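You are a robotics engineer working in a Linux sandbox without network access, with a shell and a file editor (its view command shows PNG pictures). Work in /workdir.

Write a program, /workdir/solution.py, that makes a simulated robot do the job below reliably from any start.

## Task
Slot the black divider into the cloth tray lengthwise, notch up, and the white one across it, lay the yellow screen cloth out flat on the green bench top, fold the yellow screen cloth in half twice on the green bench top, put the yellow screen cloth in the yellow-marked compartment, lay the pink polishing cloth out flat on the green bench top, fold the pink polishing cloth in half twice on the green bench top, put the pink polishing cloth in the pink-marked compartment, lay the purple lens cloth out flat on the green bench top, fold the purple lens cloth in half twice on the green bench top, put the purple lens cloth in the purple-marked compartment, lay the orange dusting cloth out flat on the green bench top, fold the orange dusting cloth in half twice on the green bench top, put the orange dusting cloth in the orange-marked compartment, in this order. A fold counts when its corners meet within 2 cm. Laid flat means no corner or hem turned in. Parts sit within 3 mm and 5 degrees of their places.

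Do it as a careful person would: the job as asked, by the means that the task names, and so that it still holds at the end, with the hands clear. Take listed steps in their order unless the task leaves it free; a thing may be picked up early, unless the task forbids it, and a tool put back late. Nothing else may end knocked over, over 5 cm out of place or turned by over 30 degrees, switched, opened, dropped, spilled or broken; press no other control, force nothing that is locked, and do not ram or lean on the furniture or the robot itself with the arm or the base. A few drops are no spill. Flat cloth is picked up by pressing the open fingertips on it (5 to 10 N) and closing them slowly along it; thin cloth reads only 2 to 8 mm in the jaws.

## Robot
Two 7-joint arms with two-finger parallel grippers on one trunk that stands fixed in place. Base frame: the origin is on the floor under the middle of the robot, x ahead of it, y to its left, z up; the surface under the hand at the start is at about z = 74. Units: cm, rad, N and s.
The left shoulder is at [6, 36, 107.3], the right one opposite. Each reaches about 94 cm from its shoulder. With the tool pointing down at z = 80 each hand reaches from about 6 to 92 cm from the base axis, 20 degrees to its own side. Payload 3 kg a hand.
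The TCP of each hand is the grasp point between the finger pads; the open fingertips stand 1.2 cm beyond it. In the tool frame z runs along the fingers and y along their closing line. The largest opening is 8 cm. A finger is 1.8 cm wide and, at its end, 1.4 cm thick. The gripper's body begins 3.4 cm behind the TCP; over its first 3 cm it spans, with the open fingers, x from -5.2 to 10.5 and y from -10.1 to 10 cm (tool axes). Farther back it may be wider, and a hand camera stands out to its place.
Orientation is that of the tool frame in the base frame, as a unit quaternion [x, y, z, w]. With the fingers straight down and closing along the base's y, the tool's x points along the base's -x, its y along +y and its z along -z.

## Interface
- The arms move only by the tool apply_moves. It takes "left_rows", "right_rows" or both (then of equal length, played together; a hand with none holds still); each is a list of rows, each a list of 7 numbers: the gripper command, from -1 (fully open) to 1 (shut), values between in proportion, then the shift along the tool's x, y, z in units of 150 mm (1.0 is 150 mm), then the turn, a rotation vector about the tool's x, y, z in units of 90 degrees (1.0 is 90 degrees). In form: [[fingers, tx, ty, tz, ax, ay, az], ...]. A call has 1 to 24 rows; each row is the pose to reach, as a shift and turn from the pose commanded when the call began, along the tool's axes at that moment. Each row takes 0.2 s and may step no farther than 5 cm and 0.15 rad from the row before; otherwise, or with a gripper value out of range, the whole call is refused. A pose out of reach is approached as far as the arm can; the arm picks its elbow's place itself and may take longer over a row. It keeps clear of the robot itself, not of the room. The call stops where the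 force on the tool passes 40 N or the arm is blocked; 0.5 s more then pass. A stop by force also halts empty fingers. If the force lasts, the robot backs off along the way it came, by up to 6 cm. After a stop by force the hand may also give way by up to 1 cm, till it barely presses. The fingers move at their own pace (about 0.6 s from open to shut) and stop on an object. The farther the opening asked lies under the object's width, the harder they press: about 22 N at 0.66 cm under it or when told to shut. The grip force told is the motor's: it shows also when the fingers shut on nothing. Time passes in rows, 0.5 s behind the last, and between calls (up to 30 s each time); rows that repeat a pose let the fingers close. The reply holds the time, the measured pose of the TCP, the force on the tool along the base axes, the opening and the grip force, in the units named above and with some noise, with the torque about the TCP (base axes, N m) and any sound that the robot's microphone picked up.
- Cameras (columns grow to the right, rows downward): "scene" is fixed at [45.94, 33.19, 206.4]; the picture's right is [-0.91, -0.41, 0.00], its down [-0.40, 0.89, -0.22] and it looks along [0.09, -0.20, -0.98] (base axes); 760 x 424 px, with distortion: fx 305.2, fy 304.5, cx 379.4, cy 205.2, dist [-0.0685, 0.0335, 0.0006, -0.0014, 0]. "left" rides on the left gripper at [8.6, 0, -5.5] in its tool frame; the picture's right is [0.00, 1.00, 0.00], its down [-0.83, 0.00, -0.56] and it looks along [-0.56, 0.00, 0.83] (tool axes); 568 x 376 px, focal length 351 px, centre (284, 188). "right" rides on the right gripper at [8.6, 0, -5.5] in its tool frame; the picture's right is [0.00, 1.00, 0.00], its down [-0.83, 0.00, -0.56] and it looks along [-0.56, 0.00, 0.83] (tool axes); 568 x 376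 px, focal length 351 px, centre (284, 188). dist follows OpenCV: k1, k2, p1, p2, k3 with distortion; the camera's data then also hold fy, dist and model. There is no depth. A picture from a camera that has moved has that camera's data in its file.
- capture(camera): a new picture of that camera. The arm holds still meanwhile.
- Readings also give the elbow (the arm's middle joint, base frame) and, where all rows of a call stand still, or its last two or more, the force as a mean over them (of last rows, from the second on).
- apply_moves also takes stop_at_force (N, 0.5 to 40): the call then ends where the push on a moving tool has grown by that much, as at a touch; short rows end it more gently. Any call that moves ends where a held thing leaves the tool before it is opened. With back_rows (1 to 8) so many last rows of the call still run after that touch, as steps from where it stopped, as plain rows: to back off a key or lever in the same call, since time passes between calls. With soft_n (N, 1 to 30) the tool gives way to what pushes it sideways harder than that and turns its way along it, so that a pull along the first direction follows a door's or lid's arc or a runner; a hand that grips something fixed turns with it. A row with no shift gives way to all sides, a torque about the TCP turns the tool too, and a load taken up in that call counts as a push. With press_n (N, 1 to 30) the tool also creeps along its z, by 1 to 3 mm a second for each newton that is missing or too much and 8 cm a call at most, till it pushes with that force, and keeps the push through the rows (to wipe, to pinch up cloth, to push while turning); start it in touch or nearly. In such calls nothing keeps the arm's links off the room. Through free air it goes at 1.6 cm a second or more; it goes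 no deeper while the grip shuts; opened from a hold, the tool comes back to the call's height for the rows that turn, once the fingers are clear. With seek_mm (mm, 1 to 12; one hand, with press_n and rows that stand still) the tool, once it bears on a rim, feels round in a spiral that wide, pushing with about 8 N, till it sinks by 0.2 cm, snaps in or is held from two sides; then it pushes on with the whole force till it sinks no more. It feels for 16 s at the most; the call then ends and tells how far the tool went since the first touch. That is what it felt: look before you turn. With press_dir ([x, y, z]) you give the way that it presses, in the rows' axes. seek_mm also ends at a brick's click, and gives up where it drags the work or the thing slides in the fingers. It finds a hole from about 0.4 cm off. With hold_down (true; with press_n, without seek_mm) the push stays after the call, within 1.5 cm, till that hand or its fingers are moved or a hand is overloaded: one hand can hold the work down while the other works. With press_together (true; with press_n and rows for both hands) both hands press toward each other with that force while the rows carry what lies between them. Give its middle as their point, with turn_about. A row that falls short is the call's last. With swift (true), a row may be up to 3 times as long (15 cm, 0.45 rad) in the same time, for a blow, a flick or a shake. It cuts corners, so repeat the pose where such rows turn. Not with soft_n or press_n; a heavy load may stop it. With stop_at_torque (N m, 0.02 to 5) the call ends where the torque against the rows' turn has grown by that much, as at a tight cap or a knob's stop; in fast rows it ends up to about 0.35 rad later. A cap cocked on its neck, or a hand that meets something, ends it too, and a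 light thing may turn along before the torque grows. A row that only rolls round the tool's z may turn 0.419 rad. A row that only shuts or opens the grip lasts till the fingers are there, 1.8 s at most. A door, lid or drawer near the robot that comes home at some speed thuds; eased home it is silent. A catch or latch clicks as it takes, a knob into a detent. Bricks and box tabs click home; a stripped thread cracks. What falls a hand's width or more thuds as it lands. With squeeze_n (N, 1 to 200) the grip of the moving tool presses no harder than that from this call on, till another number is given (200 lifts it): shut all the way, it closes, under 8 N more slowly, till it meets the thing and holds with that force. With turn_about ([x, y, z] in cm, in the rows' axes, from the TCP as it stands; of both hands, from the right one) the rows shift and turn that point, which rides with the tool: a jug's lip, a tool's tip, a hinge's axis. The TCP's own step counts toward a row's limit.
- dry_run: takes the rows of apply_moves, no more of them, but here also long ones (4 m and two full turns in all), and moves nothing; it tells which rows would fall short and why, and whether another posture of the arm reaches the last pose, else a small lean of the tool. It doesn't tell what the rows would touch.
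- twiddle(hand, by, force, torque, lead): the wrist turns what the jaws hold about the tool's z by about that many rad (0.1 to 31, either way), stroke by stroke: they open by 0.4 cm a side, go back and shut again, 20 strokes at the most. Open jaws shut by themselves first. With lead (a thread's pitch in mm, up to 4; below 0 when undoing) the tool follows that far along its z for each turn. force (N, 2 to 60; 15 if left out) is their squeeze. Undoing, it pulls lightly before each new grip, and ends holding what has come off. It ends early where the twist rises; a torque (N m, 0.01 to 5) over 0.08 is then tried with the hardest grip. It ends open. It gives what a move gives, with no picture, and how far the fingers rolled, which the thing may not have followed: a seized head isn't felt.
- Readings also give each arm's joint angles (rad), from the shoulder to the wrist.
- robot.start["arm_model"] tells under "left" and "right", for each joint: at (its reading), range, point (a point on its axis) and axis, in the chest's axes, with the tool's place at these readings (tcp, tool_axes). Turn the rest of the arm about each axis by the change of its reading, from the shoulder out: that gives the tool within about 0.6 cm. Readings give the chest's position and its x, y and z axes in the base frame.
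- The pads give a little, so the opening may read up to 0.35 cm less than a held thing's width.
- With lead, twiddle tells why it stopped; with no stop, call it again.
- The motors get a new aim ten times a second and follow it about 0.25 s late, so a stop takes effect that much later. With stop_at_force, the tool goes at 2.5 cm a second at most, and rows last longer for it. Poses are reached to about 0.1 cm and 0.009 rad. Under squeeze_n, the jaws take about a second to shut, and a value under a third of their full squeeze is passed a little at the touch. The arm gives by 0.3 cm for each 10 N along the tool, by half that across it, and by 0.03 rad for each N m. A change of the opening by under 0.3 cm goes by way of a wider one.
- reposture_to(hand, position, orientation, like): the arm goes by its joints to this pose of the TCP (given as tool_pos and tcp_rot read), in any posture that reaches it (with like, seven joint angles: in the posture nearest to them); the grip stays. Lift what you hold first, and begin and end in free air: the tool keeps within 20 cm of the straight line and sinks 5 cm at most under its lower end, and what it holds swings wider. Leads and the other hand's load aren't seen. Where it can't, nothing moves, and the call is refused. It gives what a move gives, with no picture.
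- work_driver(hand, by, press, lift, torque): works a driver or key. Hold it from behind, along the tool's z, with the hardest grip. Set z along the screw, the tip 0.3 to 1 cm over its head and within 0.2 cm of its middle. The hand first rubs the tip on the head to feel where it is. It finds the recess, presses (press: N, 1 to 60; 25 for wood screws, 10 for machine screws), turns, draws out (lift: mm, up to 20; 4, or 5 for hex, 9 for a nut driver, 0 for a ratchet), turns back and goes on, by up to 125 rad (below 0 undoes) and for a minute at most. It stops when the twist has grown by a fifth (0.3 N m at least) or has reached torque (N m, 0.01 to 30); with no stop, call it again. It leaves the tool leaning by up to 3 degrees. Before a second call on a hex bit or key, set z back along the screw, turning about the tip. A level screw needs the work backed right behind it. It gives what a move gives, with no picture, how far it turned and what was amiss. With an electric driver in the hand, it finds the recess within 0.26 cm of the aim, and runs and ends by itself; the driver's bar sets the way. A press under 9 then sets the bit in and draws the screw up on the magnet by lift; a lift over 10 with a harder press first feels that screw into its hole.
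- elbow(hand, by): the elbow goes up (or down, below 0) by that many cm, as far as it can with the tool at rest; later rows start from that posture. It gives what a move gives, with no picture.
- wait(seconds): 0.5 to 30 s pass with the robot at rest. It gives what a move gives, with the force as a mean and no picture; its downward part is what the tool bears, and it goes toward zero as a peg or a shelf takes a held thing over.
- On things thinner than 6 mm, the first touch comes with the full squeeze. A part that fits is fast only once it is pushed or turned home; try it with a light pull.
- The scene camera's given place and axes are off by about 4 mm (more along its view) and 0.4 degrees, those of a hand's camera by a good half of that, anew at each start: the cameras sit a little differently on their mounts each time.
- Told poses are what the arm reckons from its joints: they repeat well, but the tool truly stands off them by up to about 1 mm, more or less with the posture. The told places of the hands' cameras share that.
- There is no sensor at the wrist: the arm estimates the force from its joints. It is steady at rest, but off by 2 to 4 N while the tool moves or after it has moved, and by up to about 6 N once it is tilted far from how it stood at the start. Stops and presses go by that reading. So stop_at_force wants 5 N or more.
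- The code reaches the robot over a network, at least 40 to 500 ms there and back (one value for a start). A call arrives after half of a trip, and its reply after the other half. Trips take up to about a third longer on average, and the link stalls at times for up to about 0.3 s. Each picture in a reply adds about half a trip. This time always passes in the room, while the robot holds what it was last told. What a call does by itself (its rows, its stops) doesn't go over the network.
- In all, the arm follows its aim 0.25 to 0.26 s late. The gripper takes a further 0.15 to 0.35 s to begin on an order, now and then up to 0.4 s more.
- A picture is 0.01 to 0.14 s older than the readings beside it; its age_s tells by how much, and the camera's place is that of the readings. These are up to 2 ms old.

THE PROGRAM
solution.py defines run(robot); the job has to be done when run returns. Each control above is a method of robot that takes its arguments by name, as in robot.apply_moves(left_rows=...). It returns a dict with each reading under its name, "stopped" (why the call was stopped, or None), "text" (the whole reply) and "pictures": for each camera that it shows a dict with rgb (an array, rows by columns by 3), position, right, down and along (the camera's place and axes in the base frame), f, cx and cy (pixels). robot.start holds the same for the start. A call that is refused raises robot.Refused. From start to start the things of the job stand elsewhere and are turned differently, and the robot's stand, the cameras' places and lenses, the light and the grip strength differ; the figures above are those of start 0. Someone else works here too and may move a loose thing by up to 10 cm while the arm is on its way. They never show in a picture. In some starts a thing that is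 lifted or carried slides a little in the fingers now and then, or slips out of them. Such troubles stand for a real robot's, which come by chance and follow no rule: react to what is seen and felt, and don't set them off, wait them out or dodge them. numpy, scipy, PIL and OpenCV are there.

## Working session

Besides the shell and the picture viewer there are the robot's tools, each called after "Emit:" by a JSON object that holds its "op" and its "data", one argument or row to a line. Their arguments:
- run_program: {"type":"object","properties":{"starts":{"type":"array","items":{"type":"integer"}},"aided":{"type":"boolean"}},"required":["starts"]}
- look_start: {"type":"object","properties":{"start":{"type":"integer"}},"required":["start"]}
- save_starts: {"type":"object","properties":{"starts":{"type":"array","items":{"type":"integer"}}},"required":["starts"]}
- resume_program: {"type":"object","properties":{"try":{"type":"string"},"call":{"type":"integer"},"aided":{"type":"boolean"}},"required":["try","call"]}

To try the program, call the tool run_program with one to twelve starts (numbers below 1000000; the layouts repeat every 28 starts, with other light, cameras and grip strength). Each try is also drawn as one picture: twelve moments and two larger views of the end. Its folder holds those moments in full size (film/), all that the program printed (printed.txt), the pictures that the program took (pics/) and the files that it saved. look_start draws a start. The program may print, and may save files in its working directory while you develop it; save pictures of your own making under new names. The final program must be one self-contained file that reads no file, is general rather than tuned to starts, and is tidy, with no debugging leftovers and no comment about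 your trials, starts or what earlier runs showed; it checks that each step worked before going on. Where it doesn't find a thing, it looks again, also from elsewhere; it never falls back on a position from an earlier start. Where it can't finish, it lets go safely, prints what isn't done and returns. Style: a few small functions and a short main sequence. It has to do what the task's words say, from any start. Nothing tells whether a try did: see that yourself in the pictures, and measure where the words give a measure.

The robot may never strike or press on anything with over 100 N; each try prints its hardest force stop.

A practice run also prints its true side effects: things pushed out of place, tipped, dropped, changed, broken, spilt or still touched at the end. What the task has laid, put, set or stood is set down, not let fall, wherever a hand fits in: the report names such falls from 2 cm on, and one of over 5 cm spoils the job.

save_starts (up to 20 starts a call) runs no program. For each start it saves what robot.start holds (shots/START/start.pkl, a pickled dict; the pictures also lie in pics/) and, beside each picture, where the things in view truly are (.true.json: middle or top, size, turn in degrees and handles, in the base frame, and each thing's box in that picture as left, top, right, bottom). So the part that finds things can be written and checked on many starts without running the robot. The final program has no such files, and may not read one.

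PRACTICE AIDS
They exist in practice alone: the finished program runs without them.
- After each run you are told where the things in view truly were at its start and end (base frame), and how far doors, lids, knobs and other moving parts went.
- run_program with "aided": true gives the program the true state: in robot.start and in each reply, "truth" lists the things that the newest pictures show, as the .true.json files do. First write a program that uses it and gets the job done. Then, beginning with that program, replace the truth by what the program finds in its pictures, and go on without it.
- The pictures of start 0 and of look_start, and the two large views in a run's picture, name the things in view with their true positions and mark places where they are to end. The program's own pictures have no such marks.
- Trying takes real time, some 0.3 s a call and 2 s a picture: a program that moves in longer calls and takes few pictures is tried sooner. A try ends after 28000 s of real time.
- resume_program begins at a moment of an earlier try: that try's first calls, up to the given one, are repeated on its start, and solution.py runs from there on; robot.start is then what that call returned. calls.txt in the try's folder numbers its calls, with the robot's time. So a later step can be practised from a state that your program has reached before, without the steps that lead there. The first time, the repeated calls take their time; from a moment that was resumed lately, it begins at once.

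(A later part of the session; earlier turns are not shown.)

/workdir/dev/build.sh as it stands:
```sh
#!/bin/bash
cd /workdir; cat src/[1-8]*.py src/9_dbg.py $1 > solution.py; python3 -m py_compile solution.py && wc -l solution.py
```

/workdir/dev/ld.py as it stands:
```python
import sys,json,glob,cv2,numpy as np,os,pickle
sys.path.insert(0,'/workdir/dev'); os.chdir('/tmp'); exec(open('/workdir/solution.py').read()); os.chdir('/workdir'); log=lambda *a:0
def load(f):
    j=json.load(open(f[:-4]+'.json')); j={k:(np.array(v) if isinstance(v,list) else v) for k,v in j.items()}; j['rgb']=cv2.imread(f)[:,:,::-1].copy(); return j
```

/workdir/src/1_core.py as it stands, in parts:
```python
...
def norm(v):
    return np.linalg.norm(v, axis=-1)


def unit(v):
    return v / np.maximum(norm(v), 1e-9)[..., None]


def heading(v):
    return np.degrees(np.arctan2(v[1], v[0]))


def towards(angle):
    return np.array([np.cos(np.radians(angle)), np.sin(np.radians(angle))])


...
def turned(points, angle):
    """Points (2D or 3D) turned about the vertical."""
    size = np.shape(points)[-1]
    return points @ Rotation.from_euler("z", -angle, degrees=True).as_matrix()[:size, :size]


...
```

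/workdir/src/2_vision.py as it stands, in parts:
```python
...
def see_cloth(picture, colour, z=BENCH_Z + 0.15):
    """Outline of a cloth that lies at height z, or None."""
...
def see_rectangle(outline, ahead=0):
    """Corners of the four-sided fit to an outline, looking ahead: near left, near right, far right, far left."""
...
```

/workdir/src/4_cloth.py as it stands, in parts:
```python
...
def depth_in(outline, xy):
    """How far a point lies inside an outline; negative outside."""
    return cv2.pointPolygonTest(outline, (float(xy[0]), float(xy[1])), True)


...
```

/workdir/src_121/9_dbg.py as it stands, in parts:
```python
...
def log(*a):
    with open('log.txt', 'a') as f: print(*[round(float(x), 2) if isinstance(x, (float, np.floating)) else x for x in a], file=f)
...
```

View /workdir/view/a.png

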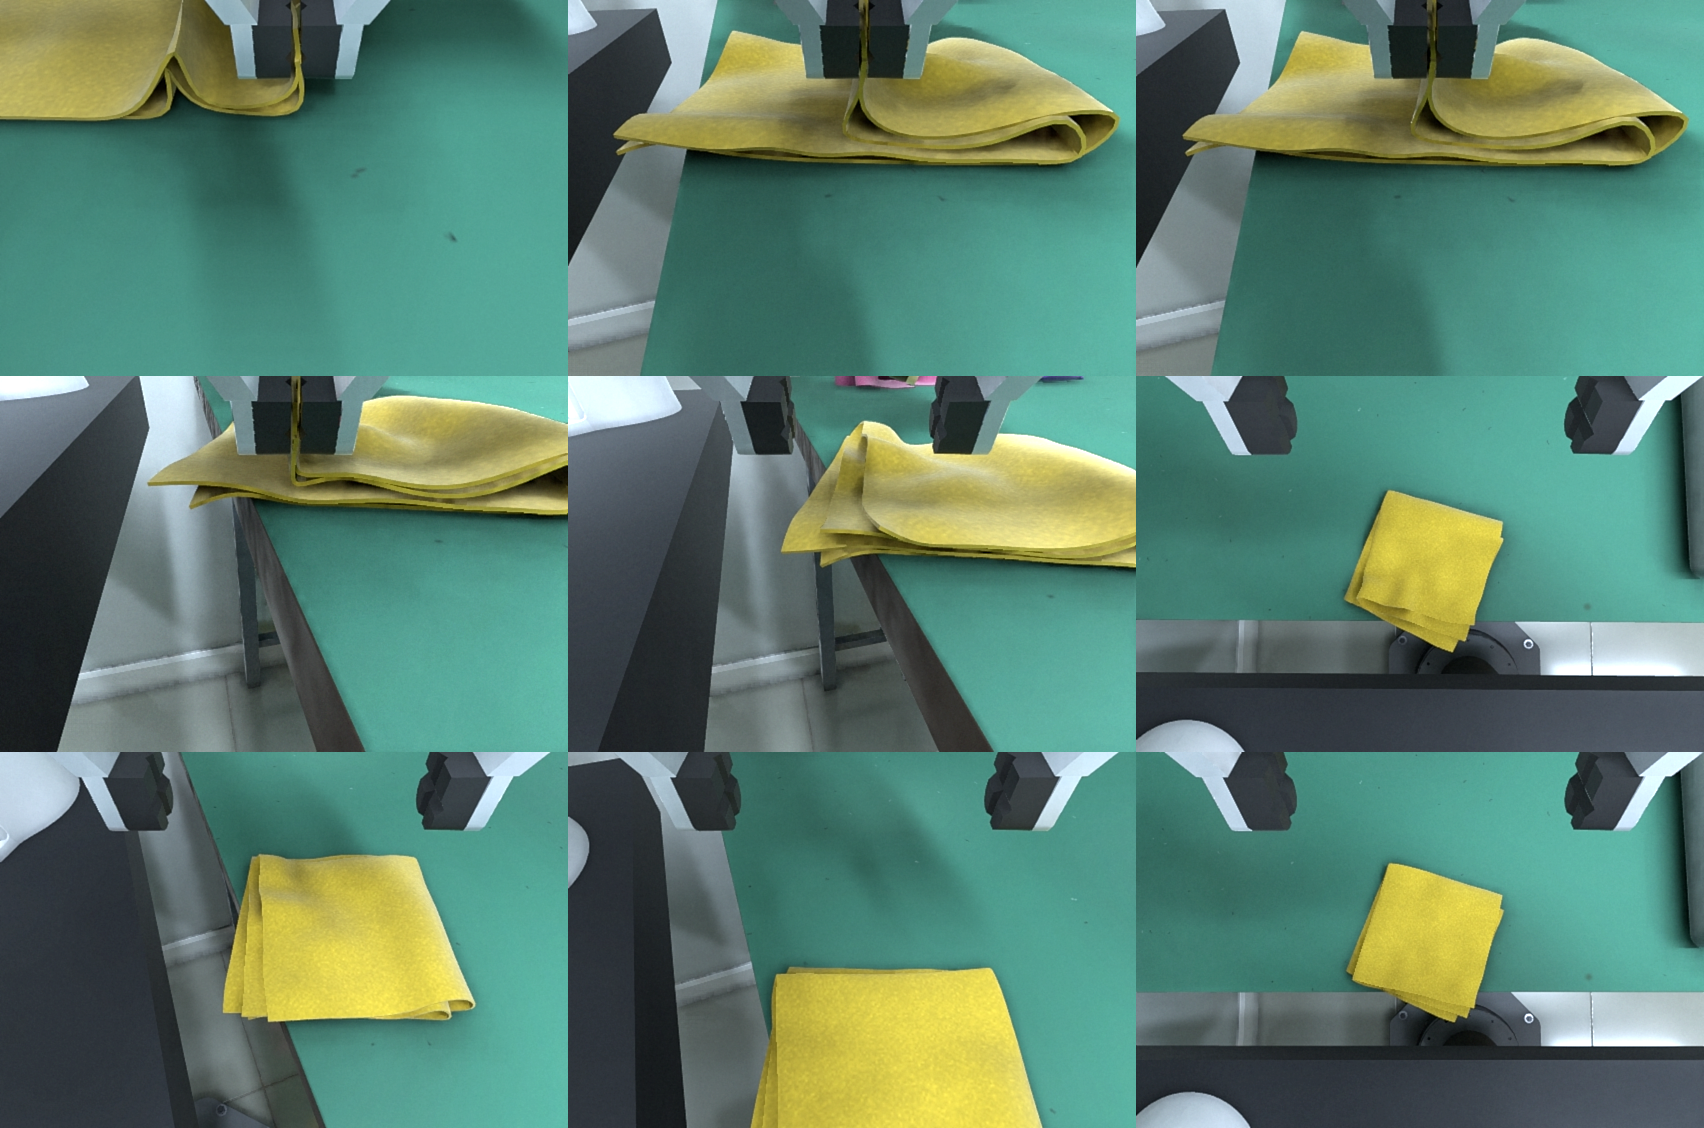

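```bash
cd /workdir && bash dev/build.sh && cat > dev/gather.py <<'P'
exec(open('dev/ld.py').read())
import glob,pickle,os
cache=pickle.load(open('/tmp/gather.pkl','rb')) if os.path.exists('/tmp/gather.pkl') else {}
for d in sorted(glob.glob('runs/*')):
    if d in cache or int(d[5:8])<85 or not os.path.exists(d+'/rec.pkl'): continue
    f=open(d+'/rec.pkl','rb'); out=[]
    while True:
        try: r=pickle.load(f)
        except Exception: break
        if not isinstance(r,dict) or not r.get('truth'): continue
        p=dict(r['pic'],rgb=cv2.imdecode(r['pic']['rgb'],1))
        z={'lay':74.15,'in':74.8}.get(r['tag'],74.3)
        o=see_cloth(p,r['col'],z)
        if o is not None: out.append(dict(tag=r['tag'],t=r['t'],col=r['col'],o=o,c=np.array(r['truth']['own_corners']),top=r['truth']['top_z'],open=r['truth']['lies_open']))
    cache[d]=out
pickle.dump(cache,open('/tmp/gather.pkl','wb'))
P
cat > /tmp/a.py <<'P'
exec(open('dev/gather.py').read())
R=[]
for d,out in cache.items():
    if int(d[5:8])<105: continue
    for a,b in zip(out,out[1:]):
        if a['tag']=='lay' and b['tag']=='f1' and cv2.contourArea(a['o'])>550:
            box=see_rectangle(a['o']); k=[np.argmin(norm(a['c'][:,:2]-q)) for q in box]; nl,nr,fr,fl=a['c'][k,:2]
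            u=unit(nr+fr-nl-fl); skew=((fr-nr)@u,(fl-nl)@u)
            nl,nr,fr,fl=b['c'][k]; u=towards(-18); v=towards(72)
            R.append([*skew,(fr-nr)[:2]@u,(fl-nl)[:2]@u,(fr-nr)[:2]@v,(fl-nl)[:2]@v,fr[2]-nr[2],fl[2]-nl[2]])
            bx=see_rectangle(b['o'],-18); q=turned(b['o']-bx.mean(0),-heading(bx[3]-bx[0]))
            print(d[5:],np.round(R[-1],1), 'len',np.ptp(q[q[:,1]<-2,0]).round(2), np.ptp(q[q[:,1]>2,0]).round(2),'wid',np.ptp(q[q[:,0]>8,1]).round(2),np.ptp(q[q[:,0]<-8,1]).round(2))
R=np.array(R); print(np.corrcoef(R.T)[:4].round(2)); print(np.median(R,0),R.std(0))
P
python3 /tmp/a.py
```

```text
1418 solution.py
108_start124 [ 0.3  0.2  0.2  0.  -0.2  0.2 -1.3 -0.3] len 25.28 25.26 wid 12.75 12.7
108_start127 [ 1.2  0.6  0.4  0.1 -0.1  0.3 -0.5 -0.1] len 25.36 25.42 wid 12.64 12.93
108_start128 [ 0.1 -0.1  0.2 -0.2  0.1  0.3 -0.1 -0.2] len 25.19 25.24 wid 12.73 12.66
108_start129 [ 1.3  0.   0.4 -0.2  0.1  0.3 -0.3 -0.4] len 25.2 25.14 wid 12.73 12.68
108_start130 [ 0.6 -0.5  1.8  0.7 -0.9 -2.7 -1.3 -0.9] len 26.12 25.53 wid 12.71 12.78
108_start145 [ 0.6  0.3 -0.1 -0.3 -0.1  0.3 -0.1 -0.3] len 25.25 25.21 wid 12.46 12.57
108_start148 [ 0.5  0.  -0.  -0.2  0.1  0.3 -0.2 -0.2] len 25.27 25.48 wid 12.8 12.7
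108_start151 [-0.2 -0.5  0.2 -0.4  0.2  0.2 -0.7 -0.2] len 25.33 25.38 wid 12.8 12.82
110_start132 [ 0.3  0.1  0.1 -0.1  0.   0.4 -0.2 -0.1] len 25.17 25.16 wid 12.48 12.74
110_start135 [ 0.4  0.1  0.3  0.1  0.1  0.3 -0.3 -0.8] len 25.34 25.31 wid 12.6 12.75
110_start136 [-0.6 -1.6 -0.6 -0.8  0.   0.3 -0.1 -0.3] len 25.89 25.49 wid 12.97 12.85
110_start138 [-0.1 -0.2  0.1 -0.2  0.3  0.2 -0.2 -0.3] len 25.47 25.43 wid 12.94 12.82
110_start139 [ 0.1  0.2 -0.  -0.   0.1  0.4 -0.2 -0.1] len 25.4 25.45 wid 12.86 12.9
110_start140 [ 0.6  0.1  0.5  0.4  0.6  0.3 -0.1 -0.1] len 25.79 25.38 wid 12.86 12.78
113_start32 [ 0.5  0.1  0.3  0.1 -0.   0.3 -0.4 -1. ] len 25.25 25.41 wid 12.61 13.09
114_start32 [ 1.1  0.5  0.8  0.7  0.6 -0.2 -0.2 -0.7] len 25.9 25.1 wid 12.5 12.97
117_start32 [ 0.9  0.3  0.7  0.3  0.3  0.5 -0.3 -0.6] len 25.11 25.4 wid 12.79 13.05
118_start32 [ 0.7  0.1  0.3 -0.1 -0.   0.3 -0.2 -0.9] len 25.26 25.31 wid 12.55 13.14
120_start156 [-0.2 -0.5 -0.3 -0.6 -0.2  0.4 -0.4  0.1] len 25.9 25.44 wid 12.49 13.3
120_start157 [-0.7 -0.8 -1.  -1.1 -0.4  0.6 -0.9 -0.2] len 26.29 25.58 wid 12.56 13.29
120_start158 [-0.8 -0.4 -0.9 -0.6 -0.1  0.5 -0.1 -0.6] len 25.5 25.31 wid 12.48 13.14
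120_start159 [ 0.8  0.3  0.6  0.4 -0.1 -0.1 -1.  -0.3] len 25.49 25.3 wid 12.64 13.06
120_start160 [ 0.8  0.6 -0.3  0.  -0.4  0.3 -0.8 -0.6] len 25.57 25.22 wid 12.58 13.24
120_start167 [-0.6 -1.1 -0.7 -0.8 -0.1  0.2 -0.2 -0.4] len 25.41 23.99 wid 12.53 12.79
121_start168 [-0.2 -0.7 -0.6 -1.   0.1  0.2 -0.3 -0.6] len 25.61 25.21 wid 12.58 12.99
121_start169 [ 1.2  0.1  0.3 -0.1 -0.2  0.3 -0.2 -0.8] len 24.79 25.19 wid 12.54 12.71
121_start170 [ 0.2 -0.1 -0.3 -0.4  0.1  0.7 -0.2 -0.8] len 25.59 25.39 wid 12.62 13.28
121_start171 [ 0.8 -0.2  0.4 -0.2  0.1  0.2 -0.1 -1.2] len 25.12 25.52 wid 12.69 12.78
121_start173 [ 0.2 -0.1 -0.1 -0.3 -0.3  0.3 -0.1 -0.8] len 25.15 25.43 wid 12.54 13.19
121_start174 [ 1.2 -0.   1.8  1.1  1.3 -0.5 -0.2 -0.2] len 26.48 25.11 wid 12.66 12.73
121_start175 [-0.3 -0.1 -0.5 -0.3  0.2  0.4 -0.1 -0.2] len 25.18 24.89 wid 12.64 13.01
121_start177 [ 0.7  0.2  0.3  0.1 -0.1 -0.1 -0.4 -0.7] len 25.15 25.22 wid 12.47 12.88
121_start179 [ 0.6  0.8  0.5  1.   0.4  0.6 -0.7 -1. ] len 25.3 24.55 wid 12.22 12.7
122_start32 [ 0.3 -0.3 -0.1 -0.3 -0.3  0.4 -0.4 -0.7] len 25.55 25.2 wid 12.64 13.13
[[ 1.    0.72  0.74  0.72  0.25 -0.23 -0.07 -0.28]
 [ 0.72  1.    0.45  0.68  0.22  0.1  -0.11 -0.16]
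 [ 0.74  0.45  1.    0.88  0.34 -0.64 -0.23 -0.2 ]
 [ 0.72  0.68  0.88  1.    0.42 -0.42 -0.22 -0.21]]
[ 0.45  0.03  0.16 -0.14  0.02  0.26 -0.2  -0.4 ] [0.56 0.47 0.6  0.5  0.36 0.55 0.33 0.32]
```

```bash
cd /workdir && cat > dev/clf.py <<'P'
exec(open('dev/gather.py').read())
import sys
R=[];last=None
for d,out in cache.items():
    if int(d[5:8])<int(sys.argv[1]): continue
    for a in out:
        A=cv2.contourArea(a['o'])
        if a['tag'] in('f2','in') and A<230:
            c=a['c']; g=norm(c[:,None]-c).max(); gh=norm((c[:,None]-c)[...,:2]).max()
            if last is not None and np.abs(c-last).max()<0.15: continue
            last=c; box=see_rectangle(a['o']); k=np.argmin(norm(box-c[:,:2].mean(0))); box=np.roll(box,-k,0); o=a['o']
            L=[]
            for j in (1,3):
                u=unit(box[j]-box[0]); v=turned(u,90)*np.sign(turned(u,90)@(box[4-j]-box[0])); q=(o-box[0])
                L.append(np.ptp((q@u)[q@v<4]))
            blunt=max(-depth_in(o,x) for x in box); rag=max(abs(depth_in(np.float32(box),x)) for x in o)
            w=sorted(cv2.minAreaRect(o)[1])
            R.append([g,gh,a['tag']=='in',A,max(L),min(L),np.hypot(*np.maximum(np.array(L)-12.3,0)),blunt,rag,*w,-depth_in(o,box[0]),-depth_in(o,box[1]),-depth_in(o,box[3]),int(d[5:8]),int(d.split('start')[1]),a['t']])
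R=np.array(R); np.set_printoptions(precision=2,suppress=True,linewidth=200)
for t in (0,1):
    Q=R[(R[:,2]==t)&(R[:,0]<5)]; print(t,len(Q),np.corrcoef(Q[:,[1,*range(3,14)]].T)[0])
    if len(sys.argv)>2:
        for r in Q[np.argsort(Q[:,1])]: print('%.1f %.1f | A%d L %.1f %.1f e %.2f | b %.2f r %.2f | %.1f %.1f | %.1f %.1f %.1f | %d %d %d'%(*r[:2],*r[3:]))
P
python3 dev/clf.py 105 v
```

```text
0 70 [1.   0.36 0.56 0.39 0.56 0.52 0.53 0.36 0.49 0.58 0.25 0.  ]
1.0 0.9 | A159 L 12.7 12.6 e 0.54 | b 0.39 r 0.26 | 12.8 13.3 | 0.2 0.3 0.2 | 108 151 494
1.1 0.9 | A112 L 13.4 8.8 e 1.10 | b 0.74 r 0.54 | 8.7 14.1 | 0.2 0.5 0.7 | 110 139 607
1.3 1.0 | A158 L 13.0 12.6 e 0.72 | b 0.40 r 0.29 | 12.7 13.0 | 0.4 0.2 0.2 | 108 145 599
1.3 1.0 | A155 L 12.6 12.5 e 0.40 | b 0.29 r 0.22 | 12.6 13.0 | 0.3 0.2 0.2 | 108 145 574
1.1 1.0 | A121 L 13.4 9.3 e 1.12 | b 0.89 r 0.69 | 9.6 14.2 | 0.3 0.4 0.9 | 110 139 582
1.7 1.0 | A162 L 13.0 13.0 e 0.97 | b 0.62 r 0.51 | 13.0 13.2 | 0.6 0.0 0.4 | 118 32 428
1.2 1.0 | A116 L 13.5 8.9 e 1.16 | b 0.79 r 0.55 | 9.1 14.2 | 0.2 0.5 0.8 | 110 139 595
1.1 1.1 | A164 L 13.1 13.0 e 1.11 | b 0.47 r 0.35 | 13.0 13.4 | 0.4 0.5 0.1 | 110 139 528
1.2 1.1 | A154 L 12.8 12.6 e 0.53 | b 0.36 r 0.26 | 12.7 12.9 | 0.4 0.1 -0.2 | 110 138 498
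1.3 1.2 | A155 L 12.6 12.6 e 0.42 | b 0.35 r 0.35 | 12.6 13.0 | 0.4 0.2 0.3 | 107 32 425
1.3 1.2 | A154 L 12.9 12.7 e 0.75 | b 0.97 r 0.69 | 13.0 13.1 | 0.3 0.2 1.0 | 117 32 423
1.6 1.3 | A132 L 12.7 12.0 e 0.40 | b 1.02 r 0.69 | 12.0 13.7 | 0.3 1.0 -0.0 | 110 138 563
1.4 1.3 | A156 L 12.9 12.6 e 0.66 | b 0.45 r 0.35 | 12.9 12.9 | 0.4 0.1 0.1 | 109 32 384
1.7 1.4 | A127 L 12.8 11.5 e 0.46 | b 1.03 r 0.67 | 11.4 13.9 | 0.1 1.0 0.1 | 110 138 573
1.7 1.4 | A139 L 12.6 12.2 e 0.35 | b 0.67 r 0.50 | 12.2 13.5 | 0.3 0.7 -0.1 | 110 138 552
2.3 1.4 | A159 L 13.7 12.4 e 1.45 | b 1.15 r 0.86 | 13.5 13.6 | 0.6 -0.0 1.1 | 121 175 431
1.4 1.4 | A154 L 12.7 12.5 e 0.49 | b 0.45 r 0.26 | 12.9 12.9 | 0.1 -0.1 0.4 | 106 32 426
1.9 1.4 | A160 L 13.1 13.0 e 1.05 | b 0.86 r 0.69 | 13.0 13.1 | 0.8 0.3 0.9 | 121 179 459
1.4 1.4 | A108 L 12.8 9.3 e 0.49 | b 0.43 r 0.53 | 9.2 13.7 | 0.0 0.4 0.1 | 109 32 450
1.4 1.4 | A117 L 12.7 9.4 e 0.38 | b 0.39 r 0.53 | 9.4 13.5 | 0.4 0.2 0.0 | 109 32 438
1.5 1.5 | A108 L 12.9 9.3 e 0.61 | b 0.45 r 0.48 | 9.2 13.8 | 0.2 0.4 0.1 | 109 32 460
2.2 1.5 | A158 L 13.2 12.9 e 1.09 | b 1.32 r 1.03 | 13.1 13.4 | 1.3 0.1 1.1 | 121 175 407
2.3 1.5 | A160 L 13.3 12.4 e 1.04 | b 1.08 r 0.71 | 13.2 13.4 | 0.4 0.2 1.1 | 121 170 529
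1.6 1.5 | A150 L 12.5 12.5 e 0.28 | b 0.93 r 0.77 | 12.6 13.3 | 0.0 0.2 0.9 | 106 32 405
2.0 1.5 | A165 L 13.7 13.2 e 1.62 | b 1.44 r 1.21 | 13.3 13.7 | 0.6 0.5 1.4 | 121 169 467
1.9 1.5 | A165 L 13.5 12.7 e 1.31 | b 0.67 r 0.56 | 12.9 13.5 | 0.5 0.2 0.7 | 108 128 447
1.7 1.7 | A154 L 12.7 12.5 e 0.38 | b 0.31 r 0.23 | 12.6 13.2 | 0.2 0.2 0.3 | 107 32 404
1.7 1.7 | A163 L 13.6 12.9 e 1.43 | b 0.45 r 0.39 | 13.3 13.6 | 0.4 0.3 0.4 | 110 140 434
1.7 1.7 | A160 L 13.1 12.6 e 0.84 | b 0.41 r 0.34 | 13.0 13.1 | 0.4 0.1 0.4 | 121 168 510
2.3 1.7 | A161 L 13.4 12.8 e 1.19 | b 1.02 r 0.76 | 13.3 13.4 | 0.7 0.1 1.0 | 121 170 508
1.9 1.8 | A160 L 13.6 13.2 e 1.59 | b 1.40 r 1.03 | 13.4 13.6 | 1.4 0.4 1.0 | 121 177 417
1.9 1.8 | A159 L 12.9 12.5 e 0.64 | b 1.04 r 0.67 | 12.9 13.6 | 0.5 0.1 1.0 | 121 173 431
1.9 1.8 | A157 L 12.7 12.7 e 0.56 | b 0.57 r 0.42 | 12.9 13.0 | 0.5 0.1 0.6 | 121 168 494
2.8 1.8 | A163 L 13.7 12.7 e 1.44 | b 1.08 r 0.84 | 12.8 13.7 | 1.1 0.3 0.7 | 120 158 544
2.0 1.9 | A159 L 13.1 12.7 e 0.88 | b 0.73 r 0.65 | 12.9 13.3 | 0.7 0.3 0.7 | 121 171 477
2.0 2.0 | A127 L 12.9 10.6 e 0.64 | b 0.39 r 0.30 | 10.6 13.5 | 0.3 0.3 0.4 | 110 140 496
2.0 2.0 | A124 L 12.9 10.6 e 0.64 | b 0.35 r 0.23 | 10.6 13.5 | 0.3 0.3 0.4 | 110 140 506
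3.1 2.0 | A160 L 13.0 12.9 e 0.90 | b 1.06 r 0.78 | 13.1 13.1 | 1.1 0.2 0.6 | 120 158 525
2.3 2.2 | A154 L 13.1 12.8 e 0.94 | b 1.29 r 1.28 | 13.0 13.1 | 0.8 0.4 1.3 | 108 129 492
2.4 2.3 | A165 L 13.5 13.2 e 1.46 | b 1.37 r 0.97 | 13.5 13.5 | 0.1 0.2 1.4 | 121 171 456
2.3 2.3 | A132 L 12.9 10.5 e 0.60 | b 0.55 r 0.39 | 10.5 13.7 | 0.3 0.2 0.3 | 110 140 484
2.6 2.4 | A165 L 13.9 13.1 e 1.77 | b 1.27 r 1.20 | 13.1 13.9 | 0.7 0.2 1.3 | 121 169 447
2.5 2.4 | A152 L 13.1 12.8 e 0.92 | b 1.06 r 1.17 | 13.0 13.1 | 1.0 0.4 1.1 | 108 129 466
3.1 2.4 | A168 L 14.2 13.7 e 2.41 | b 1.12 r 0.87 | 13.5 14.2 | 1.1 0.4 0.6 | 120 167 522
2.9 2.5 | A169 L 13.9 13.5 e 1.98 | b 1.19 r 0.97 | 13.4 13.9 | 1.2 0.5 0.4 | 122 32 458
2.6 2.6 | A156 L 13.7 12.9 e 1.51 | b 1.26 r 1.45 | 12.8 13.7 | 1.3 0.1 1.2 | 121 179 440
2.6 2.6 | A165 L 13.6 13.5 e 1.73 | b 0.92 r 0.85 | 13.5 13.6 | 0.9 0.2 0.7 | 111 32 391
3.3 2.6 | A161 L 13.7 13.4 e 1.74 | b 1.08 r 0.92 | 13.3 13.6 | 1.1 -0.0 0.6 | 120 167 505
2.9 2.6 | A168 L 15.5 14.3 e 3.80 | b 1.73 r 1.07 | 13.3 15.6 | 1.7 0.8 -0.0 | 114 32 429
3.0 2.7 | A163 L 13.4 13.3 e 1.51 | b 1.20 r 0.90 | 13.3 13.5 | 1.2 0.4 0.6 | 120 160 666
2.8 2.8 | A160 L 13.6 12.9 e 1.37 | b 0.75 r 0.61 | 12.9 13.8 | 0.7 0.3 0.4 | 110 132 627
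3.1 2.8 | A166 L 14.2 12.5 e 1.89 | b 1.25 r 0.99 | 12.9 14.2 | 1.3 0.6 0.6 | 120 156 600
3.4 2.8 | A173 L 15.7 14.3 e 3.95 | b 1.75 r 1.04 | 13.5 15.6 | 1.7 0.8 0.1 | 114 32 460
3.1 2.8 | A162 L 13.7 12.7 e 1.43 | b 1.20 r 0.95 | 13.0 13.7 | 1.2 0.4 0.8 | 120 156 578
2.8 2.8 | A159 L 13.5 12.9 e 1.39 | b 0.74 r 0.56 | 13.2 13.6 | 0.7 0.4 0.6 | 110 132 607
3.0 3.0 | A149 L 13.0 12.8 e 0.88 | b 0.71 r 0.44 | 13.0 13.5 | 0.4 0.7 0.2 | 110 132 662
4.4 3.0 | A151 L 13.4 11.0 e 1.08 | b 1.10 r 0.69 | 12.9 13.8 | 0.1 0.0 1.1 | 121 173 452
3.4 3.0 | A154 L 13.0 12.9 e 0.92 | b 0.67 r 0.47 | 12.9 13.0 | 0.7 0.3 0.2 | 121 177 443
3.4 3.1 | A164 L 13.3 13.1 e 1.32 | b 1.30 r 0.90 | 13.1 13.6 | 1.3 0.1 0.5 | 120 159 531
3.2 3.2 | A168 L 14.4 12.8 e 2.19 | b 0.95 r 0.79 | 13.1 14.4 | 1.0 0.3 0.1 | 110 136 421
3.2 3.2 | A168 L 14.7 12.9 e 2.47 | b 0.88 r 0.66 | 13.0 14.7 | 0.9 0.4 0.2 | 110 136 493
3.3 3.3 | A168 L 14.7 12.9 e 2.49 | b 0.84 r 0.69 | 12.9 14.7 | 0.8 0.4 0.1 | 110 136 473
3.3 3.3 | A133 L 12.8 12.0 e 0.52 | b 0.84 r 0.91 | 11.8 13.8 | 0.2 0.8 0.2 | 110 132 684
3.5 3.5 | A133 L 12.8 11.6 e 0.55 | b 0.74 r 0.52 | 11.5 13.8 | 0.2 0.7 0.2 | 110 132 673
4.1 3.5 | A165 L 13.4 12.7 e 1.20 | b 1.08 r 0.91 | 13.5 13.7 | 0.9 0.2 1.1 | 120 157 470
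3.9 3.6 | A166 L 14.1 13.2 e 2.02 | b 0.79 r 0.65 | 13.2 14.1 | 0.8 0.6 0.1 | 122 32 421
4.1 3.6 | A166 L 13.3 13.1 e 1.29 | b 1.05 r 0.80 | 13.4 13.7 | 1.0 0.4 1.1 | 120 157 491
3.9 3.8 | A150 L 14.2 13.0 e 2.04 | b 1.85 r 1.32 | 13.0 14.0 | 1.8 0.4 0.2 | 108 148 483
4.1 4.1 | A158 L 15.1 13.0 e 2.84 | b 1.95 r 1.58 | 12.8 14.9 | 1.9 0.6 0.4 | 108 148 508
4.7 4.2 | A177 L 14.3 13.9 e 2.59 | b 1.45 r 1.42 | 14.0 14.3 | 1.4 0.6 0.8 | 121 174 367
1 17 [ 1.   -0.08 -0.07  0.06 -0.02  0.17  0.16  0.12  0.29  0.46 -0.01  0.02]
1.4 1.3 | A176 L 14.1 12.9 e 1.95 | b 1.17 r 1.02 | 12.9 14.2 | 0.4 0.3 1.2 | 109 32 499
1.8 1.5 | A154 L 13.0 12.5 e 0.69 | b 0.70 r 0.56 | 12.7 13.0 | 0.7 0.3 0.2 | 121 168 561
2.2 2.2 | A183 L 14.0 13.8 e 2.24 | b 1.33 r 1.13 | 13.8 14.3 | 0.5 1.2 1.3 | 107 32 462
3.5 2.5 | A176 L 14.2 13.1 e 2.01 | b 1.20 r 1.09 | 14.1 14.2 | 1.2 -0.1 0.9 | 120 158 606
2.8 2.5 | A159 L 13.0 12.9 e 0.89 | b 0.46 r 0.38 | 12.9 13.0 | 0.5 0.3 0.4 | 118 32 495
2.7 2.6 | A173 L 14.5 13.9 e 2.71 | b 1.44 r 1.28 | 13.9 14.5 | 1.0 0.6 1.4 | 121 169 529
2.7 2.7 | A166 L 13.9 13.5 e 2.03 | b 1.13 r 0.86 | 13.5 13.9 | 0.8 0.9 1.1 | 122 32 513
3.0 2.9 | A164 L 14.1 13.2 e 1.99 | b 1.28 r 0.84 | 13.2 14.1 | 1.3 0.9 0.5 | 120 160 733
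3.0 3.0 | A194 L 15.4 13.7 e 3.43 | b 1.91 r 1.36 | 14.6 15.9 | 1.9 0.9 1.2 | 121 170 588
3.2 3.0 | A157 L 13.2 12.9 e 1.13 | b 0.74 r 0.53 | 12.9 13.2 | 0.5 0.7 0.5 | 121 179 512
3.2 3.1 | A163 L 14.0 14.0 e 2.37 | b 1.57 r 1.29 | 13.7 13.9 | 1.6 0.7 0.2 | 120 167 582
3.2 3.2 | A188 L 15.1 13.6 e 3.07 | b 1.62 r 1.26 | 14.5 15.0 | 1.6 1.4 0.8 | 121 175 493
3.7 3.7 | A165 L 13.9 12.2 e 1.63 | b 1.48 r 1.23 | 13.6 14.2 | 1.5 0.7 1.3 | 120 157 554
4.5 4.5 | A164 L 13.1 13.1 e 1.19 | b 0.82 r 0.77 | 13.3 14.4 | 0.8 -0.1 0.3 | 120 156 668
4.5 4.5 | A177 L 14.5 14.0 e 2.81 | b 1.80 r 1.43 | 14.1 15.3 | 1.8 1.0 1.5 | 121 173 512
4.5 4.5 | A154 L 12.9 12.8 e 0.77 | b 1.22 r 1.11 | 13.0 13.3 | 1.2 0.4 0.9 | 120 159 614
4.6 4.6 | A171 L 13.8 13.1 e 1.68 | b 0.89 r 0.63 | 13.1 14.6 | 0.9 0.3 0.7 | 121 177 505
```

```bash
cd /workdir && for s in 108 111 119; do sed -n '/^def take_tips/,/^def drape/p' src_$s/4_cloth.py | grep -E "go\(|\(1 -" | cut -c1-200; echo; done; for r in 109 112 113 115 116 117 118 119; do echo "== $r"; grep -hE "rel (pushed|drape|let go|stowed)|  tips|  up |overhang" runs/${r}_*/log.txt | cut -c1-130; done; grep -hE "rel (pushed|drape|let go|stowed)|  tips|  up |overhang" runs/121_start179/log.txt; ls -d --full-time -l runs/11[2-9]* | cut -c40-
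```

```text
    def go(*steps):
            go((5.5, 3.5, SOFT_GRIP), (7, 9, SOFT_GRIP), (13, 19, SOFT_GRIP), (15, 24, SOFT_GRIP))
        go((3.5, 1.3, SOFT_GRIP), (1, 1.3, 2.5), (1, 1.3, 2.5), (1, 1.3, 2.5), (-1.5, 1.3, 2.5), (-1.5, 5, 2.5))
        half = unit(unit(apart) * (1 - share) + [0, SIDE[holder] * share, 0]) * (norm(apart) * (1 - share) + span * share) / 2
            place = middle * (1 - share) + np.append(HANG_AXIS, z) * share + sign * half
            ways[hand].append(pose(place, place[2], yaw, start[hand][4] * (1 - share) + pitch * share, 0))

    def go(*steps, **options):
    go((-0.5, 8, 10, 7.8), (-0.5, 2, 20, 7.8), (-0.3, -1.8, 21, 7.8))
    go(*TUNE("cs", [(0.4, -1.8, 21, 7.8), (1.3, 0.1, 15, 5), (1.6, 0.8, 0, 2.6), (1.9, 0.6, 0, 1.7), (3.5, 0.6, 0, SOFT_GRIP)]),
    go((3.6, 3.5, 0, SOFT_GRIP), (5, 9, 0, SOFT_GRIP), (12, 19, 0, SOFT_GRIP), (15, 23, 0, SOFT_GRIP), pace=1.5)

    def go(*steps, **options):
    go((out, 8, out + 7.9, 9), (out, 2, out + 7.5, 4.7), (out, -1.2, out + 7.5, 1.5))
    go((-2.7, -1.95, 4.8, 0.72), (-0.9, -1.5, 4.8, 0.72), (-0.9, 0.7, 4.8, 2.8), (-0.9, 0.9, 1.1, 1.7), (-0.7, 0.65, 1, 0.65),
       (1 - SOFT_GRIP, 0.65, 1, 0.65), pace=0.18, hold=2)

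== 109
   rel pushed [[1.0, -1.2, 0.8], [0.3, 0.1, 0.7], [0.6, -0.9, 0.2], [0.8, -0.6, 0.1]] 1.5
    tips 0.57 [[0.7, -0.1, -1.5], [-0.6, -0.0, -1.0], [0.3, 0.1, -0.2], [0.5, 0.1, 0.2]]
    up 0.52 [[0.8, -0.0, -1.4], [-0.6, 0.0, -1.0], [0.3, 0.1, -0.3], [0.5, 0.1, 0.2]]
   rel drape [[4.0, 1.0, 4.1], [4.1, -0.4, 3.6], [4.3, 0.4, 3.1], [4.4, 0.3, 2.5]] 1.8
   rel let go [[6.6, 1.0, 2.0], [6.8, -0.2, 1.9], [6.5, 0.6, 1.1], [6.3, 0.3, 0.5]] 1.7
   rel stowed [[6.9, 1.0, 1.5], [7.0, -0.2, 1.4], [6.6, 0.5, 0.8], [6.3, 0.3, 0.5]] 1.4
== 112
== 113
== 115
== 116
== 117
   rel pushed [[0.1, -0.3, -0.9], [-0.2, -0.1, -1.4], [0.4, -0.5, -1.3], [1.0, -0.5, -1.9]] 1.3
    tips 0.44 [[-0.1, 1.3, -2.0], [0.1, 0.1, 1.1], [0.3, -0.0, 1.2], [0.4, 2.8, 3.3]]
    up 0.44 [[-0.1, 1.2, -2.1], [-0.0, 0.1, 1.1], [0.4, 0.0, 1.2], [4.7, 7.3, 18.2]]
   rel drape [[5.4, 0.1, 5.0], [4.4, -0.3, 1.6], [4.3, 0.1, 1.5], [-7.1, 3.2, 0.5]] 13.7
   rel let go [[8.6, 0.3, 1.1], [6.9, 0.2, 0.5], [6.6, -0.4, 0.5], [-7.1, 3.2, 0.5]] 16.0
   rel stowed [[8.8, 0.2, 0.5], [6.6, 0.0, 0.5], [6.6, -0.4, 0.5], [-7.1, 3.2, 0.5]] 16.3
== 118
   rel pushed [[0.9, -0.5, 1.0], [0.6, 0.2, 0.6], [0.6, -0.8, 0.3], [0.9, -0.6, -0.7]] 1.7
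   overhang 3.28
    tips 0.44 [[0.6, -0.1, -1.3], [-0.3, 0.0, -1.1], [0.5, 0.0, -0.5], [0.5, 0.1, 1.5]]
    up 0.44 [[0.6, -0.1, -1.3], [-0.3, 0.1, -1.1], [0.6, 0.1, -0.5], [0.5, 0.2, 1.5]]
   rel drape [[4.2, 1.0, 4.0], [4.2, -0.1, 3.9], [4.4, 0.6, 3.3], [4.4, 0.3, 1.2]] 2.9
   rel let go [[7.4, 0.9, 2.5], [7.6, 0.2, 2.0], [7.2, 0.6, 1.8], [5.6, 0.2, 0.5]] 2.8
   rel stowed [[7.6, 1.0, 1.8], [7.8, 0.1, 1.3], [7.3, 0.6, 1.2], [5.3, 0.2, 0.5]] 2.8
== 119
   rel pushed [[0.7, -0.6, 0.6], [0.5, 0.3, -0.1], [0.8, -0.0, -0.1], [1.7, -0.3, -1.0]] 1.9
   overhang 3.41
    tips 0.46 [[0.4, -0.1, -1.5], [-0.6, 0.0, -1.3], [-0.2, 0.2, -0.7], [0.1, 0.2, 1.9]]
    up 0.42 [[0.4, -0.1, -1.5], [-0.5, 0.0, -1.4], [-0.1, 0.1, -0.7], [0.1, 0.2, 1.8]]
   rel drape [[4.2, 0.7, 4.3], [4.3, -0.3, 4.2], [4.3, -0.5, 3.5], [4.4, 0.0, 1.0]] 3.4
   rel let go [[7.5, 1.1, 2.7], [7.9, -0.1, 1.9], [7.3, -0.3, 1.6], [5.2, -0.1, 0.5]] 3.4
   rel stowed [[7.9, 1.1, 1.6], [8.1, -0.1, 1.3], [7.4, -0.3, 1.1], [5.2, -0.1, 0.5]] 3.2
4 03:16:53.028164987 +0000 runs/112_start32
4 03:21:53.044175953 +0000 runs/113_start32
4 03:28:50.192191199 +0000 runs/114_start32
4 03:31:09.132196277 +0000 runs/115_start27
4 03:33:39.396201769 +0000 runs/116_start27
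4 03:41:28.096218900 +0000 runs/117_start32
4 03:50:05.992237829 +0000 runs/118_start32
4 03:52:01.524242051 +0000 runs/119_start27
```

```bash
cd /workdir && cat > /tmp/a.py <<'P'
import glob,re
for d in sorted(glob.glob('runs/*')):
    if not 70<=int(d[5:8])<=111: continue
    try: L=open(d+'/log.txt').read().split('\n')
    except Exception: continue
    s=[]
    for l in L:
        m=re.match(r' survey \w+ (\S+) t ([0-9.]+) area (\w+).*\[(.*)\]',l)
        if m and m[3].isdigit() and int(m[3])<230 and m[1]!='lay': s.append(f"{m[1]}:{m[4].split()[-1]}")
    if s: print(d[5:],*s)
P
python3 /tmp/a.py; sed -n '/^def stow/,/^def withdraw/p' src_098/4_cloth.py; head -40 dev/r14.py dev/r15.py | cut -c1-220
```

```text
072_start32 in:1.8
073_start32 in:2.
075_start32 in:3.1
076_start32 in:3.2
077_start32 in:1.3
089_start32 f2:2.4
093_start32 f2:2.1 in:2.6
094_start32 in:10.5
096_start32 in:1.8
097_start32 in:1.9
098_start115 f2:1.9 in:3.6
098_start116 f2:14.6
098_start122 f2:16.1 in:15.7
101_start32 f2:1.6 f2:1.4 in:4.5
102_start32 f2:2.7 f2:3. f2:2.5 f2:10.9 f2:12.2
104_start32 in:22.4
106_start32 f2:1.6 f2:1.4
107_start32 f2:1.7 f2:1.3 in:2.2
108_start128 f2:1.9 f2:1.9 in:16.5
108_start129 f2:2.5 f2:2.3
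108_start145 f2:1.3 f2:1.3 in:19.9
108_start148 f2:3.9 f2:4.1 in:18.4
108_start151 f2:1. f2:1. in:17.1
109_start32 f2:1.4 f2:1.5 f2:1.5 f2:1.4 f2:1.4 f2:1.5 in:1.4
110_start132 f2:2.8 f2:2.8 f2:2.8 f2:3. f2:3.5 f2:3.3
110_start136 f2:3.2 f2:3.2 f2:3.2 f2:3.3 f2:3.2 f2:3.2
110_start138 f2:1.2 f2:1.2 f2:1.2 f2:1.7 f2:1.6 f2:1.7
110_start139 f2:1.1 f2:1. f2:1. f2:1.1 f2:1.2 f2:1.1
110_start140 f2:1.7 f2:1.6 f2:1.6 f2:2.3 f2:2. f2:2.
111_start32 f2:2.6 f2:2.6 f2:2.6 f2:5.6 f2:5.6 f2:5.7
def stow(rig, site, colour, outline):
    """Lift the folded cloth by the middle of its last crease and draw it down into its compartment."""
    rel(rig, "before", middle_of(outline), towards(STRIP_ANGLE))  #dbg
    site.marks = find_marks(rig, "right", site.marks)
    place = site.marks[TUNE("to", colour)]
    box = see_rectangle(outline, STRIP_ANGLE)
    inward = turned(unit(box[3] - box[2]), 90)
    take_crease(rig, (box[2] + box[3]) / 2, inward)
    film(rig, rig.place("right") - [0, 0, 6], -85, 40)  #dbg
    yaw = wrap(tray_pose(site.marks)[1], 90)
    onward = towards(yaw + 90) * np.sign(site.tray[1] - place[1])
    end = {"right": pose(place + 5 * onward, TOUCH_Z + 0.4, yaw, 0, 0)}
    carry(rig, end, onward, [(-17.5, 17)], smooth=True, hold=3)
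    film(rig, np.append(place, 79), -125, 30); rel(rig, "hang", rig.place("right")[:2], onward)  #dbg
    carry(rig, end, onward, [(-17.5, 11.6), (-11, 11.4), (-7, 9), (-3, 5), (-0.5, 2), (0, 1)], pace=2)
    film(rig); rel(rig, "drape", place, onward)  #dbg
    carry(rig, end, onward, [(-0.5, 1, 1), (-0.8, 1, 2), (-0.8, 1), (-0.8, 1), (-0.5, 2.5), (0.5, 5)])
    film(rig); TUNE("film", 0) and rig.move({"left": [resting("left")]})  #dbg
    rig.move({"right": [view_pose(np.append(place, TRAY_FLOOR_Z), 38, 60, -30), pose(gap=8)]})
    picture = rig.look("right")
    outline = see_cloth(picture, colour, TRAY_FLOOR_Z + 0.8)
    NOW["tag"] = "in"; keep_survey(rig, picture, outline, place); rel(rig, "stowed", place, onward)  #dbg
    if outline is None or norm(middle_of(outline) - place) > 2.5 or misshape(outline, FOLDED_SIDE, FOLDED_SIDE) > 1.5:
        raise Mishap("the cloth does not lie folded in its compartment")


def set_down(rig, site):
    """Lower whatever cloth the hands hold onto the work area, open them and lift them clear."""
    keeper = max(SIDE, key=lambda hand: rig.holds(hand) * rig.place(hand)[2])
    if rig.holds(keeper) and rig.place(keeper)[2] > BENCH_Z + 5:
        free = OTHER[keeper]
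        away = rig.place(free)[:2] - 10 * towards(rig.aim[free][3])
        rig.move({free: [pose(gap=8), pose(), pose(), pose(away, max(rig.place(free)[2], BENCH_Z + 22)), resting(free)]})
        rig.move({keeper: [pose(z=max(rig.place(keeper)[2] - 15, BENCH_Z + 18), pitch=0, roll=0)]})
        put_down(rig, keeper, site.work + 6 * LEFTWARD)
    rig.move({hand: [pose(gap=4), pose(), pose(), pose(z=max(rig.place(hand)[2], BENCH_Z + 16)),
                     pose(rig.place(hand)[:2] + 10 * SIDE[hand] * LEFTWARD), resting(hand)] for hand in SIDE})


==> dev/r14.py <==
def run(robot):
    rig, site = setup(robot); colour = 'yellow'
    try:
      for name in V['seq']:
        v = V[name]
        c = np.array(tc(rig)['own_corners'])[:, :2]; far = np.argsort(c[:, 0])[2:]; idx = dict(zip(('right', 'left'), far[np.argsort(c[far, 1])]))
        inw = turned(unit(c[idx['right']] - c[idx['left']]), -90)
        ins = {h: turned(inw, SIDE[h] * v.get('diag', 0)) for h in SIDE}
        hems = {h: c[idx[h]] + v.get('inset', 1.3) * turned(inw, 90 * SIDE[h]) - 0.15 * ins[h] for h in SIDE}
        def st(): 
            k = np.array(tc(rig)['own_corners']); return [[round(float((k[idx[h], :2] - c[idx[h]]) @ ins[h]), 1), round(k[idx[h], 2] - 74, 1)] for h in SIDE]
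        out = [st()]; first = v['a'][0]
        rig.move({h: [scooping(h, hems[h], ins[h], first[0], BENCH_Z + r, *first[2:]) for r in (3, 1, 0.5)] for h in SIDE})
        floor = {}
        for h in SIDE:
            rig.move({h: [pose(z=TOUCH_Z - 0.3)]}, pace=0.08, stop_at_force=5); floor[h] = rig.place(h)[2] - scooping(h, hems[h], ins[h], 0, 0.05, *first[2:])[2]
        def go(steps, **k): rig.move({h: [scooping(h, hems[h], ins[h], run, floor[h] + rise, *rest) for run, rise, *rest in steps] for h in SIDE}, **k)
        go(v['a'], pace=v.get('pace', 0.35)); out.append(st())
        go(v['b'], pace=0.35, hold=2); out.append(st())
        log(name, out, [rig.width(h) for h in SIDE], [round(float(floor[h]), 2) for h in SIDE])
        go([(2, 2, 10, SOFT_GRIP, 0), (0, 0.6, 0, SOFT_GRIP, 0), (-0.5, 0.6, 0, 2, 0), (-1, 0.6, 0, 3, 0), (-1, 0.6, 0, 3, 0), (-1, 3, 0, 3, 0)], pace=1)
      survey(rig, site, colour, site.work)
    except Exception: log(traceback.format_exc())
G = SOFT_GRIP

==> dev/r15.py <==
def cstate(rig, tag, tip, inward):
    t = tc(rig)
    if t:
        c = np.array(t['own_corners']); c = c[np.argmin(norm(c[:, :2] - tip))]
        log('  ', tag, rig.state['t'], turned(c - [*tip, 74], -heading(inward)).round(1), spread_of(t)[-2:], [rig.state[h + '_force'][2] for h in SIDE])
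def iron(rig, hand, tip, inward, press):
    def way(*steps):
        return [scooping(hand, tip, inward, 6.2 - gap, floor + rise, -np.degrees(clear / (gap + 1.4)), gap) for gap, rise, clear in steps]
    floor = BENCH_Z
    rig.move({hand: way(*((0.3, rise, 0) for rise in (10, 3, 1.5, 0.9)))})
    rig.move({hand: [pose(z=TOUCH_Z - 0.3)]}, pace=0.08, stop_at_force=5)
    floor += rig.place(hand)[2] - TOUCH_Z - 0.1
    rig.move({hand: way((0.3, 0, 0), (1, .1, .1), (5.2, .1, .1), (5.2, .1, .1))}, pace=0.18, hold=1)
    cstate(rig, 'swept', tip, inward); shot(rig, hand, 'swept')
    with suppress(Mishap): rig.move({hand: way((5.2, -press, 0))}, pace=0.05, hold=5)
    cstate(rig, 'pressed', tip, inward)
    rig.move({hand: way((5.2, 1, 0), (5.2, 4, 0))}, pace=1, hold=3)
    cstate(rig, 'after', tip, inward); shot(rig, hand, 'after')
    rig.move({hand: [pose(z=BENCH_Z + 12)]})
def run(robot):
  try:
    rig, site = setup(robot); colour = 'yellow'; NOW['tune'].update(V)
    outline = see_cloth(rig.look('left'), colour); NOW['tag'] = 'lay'
    for press in V['seq']:
        box = see_rectangle(outline); c = np.array(tc(rig)['own_corners'])
        for k in range(4):
            tip, inward = corner_of(box, k); p = c[np.argmin(norm(c[:, :2] - tip))]
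            if p[2] > 74.6 or norm(p[:2] - tip) > 1:
                cstate(rig, f'corner {k} press {press}', tip, inward)
                hand = 'right' if k in (1, 2) else 'left'
                if press >= 0: iron(rig, hand, tip, inward, press)
                else: slide(rig, hand, tip + 4 * inward, -4.5 * inward, easy_yaw(hand, tip, heading(inward) + 90, 180)); cstate(rig, 'slid', tip, inward); shot(rig, hand, 'slid')
        outline = survey(rig, site, colour, site.work); misshape(outline, 25, 25)
  except Exception: log(traceback.format_exc())
```

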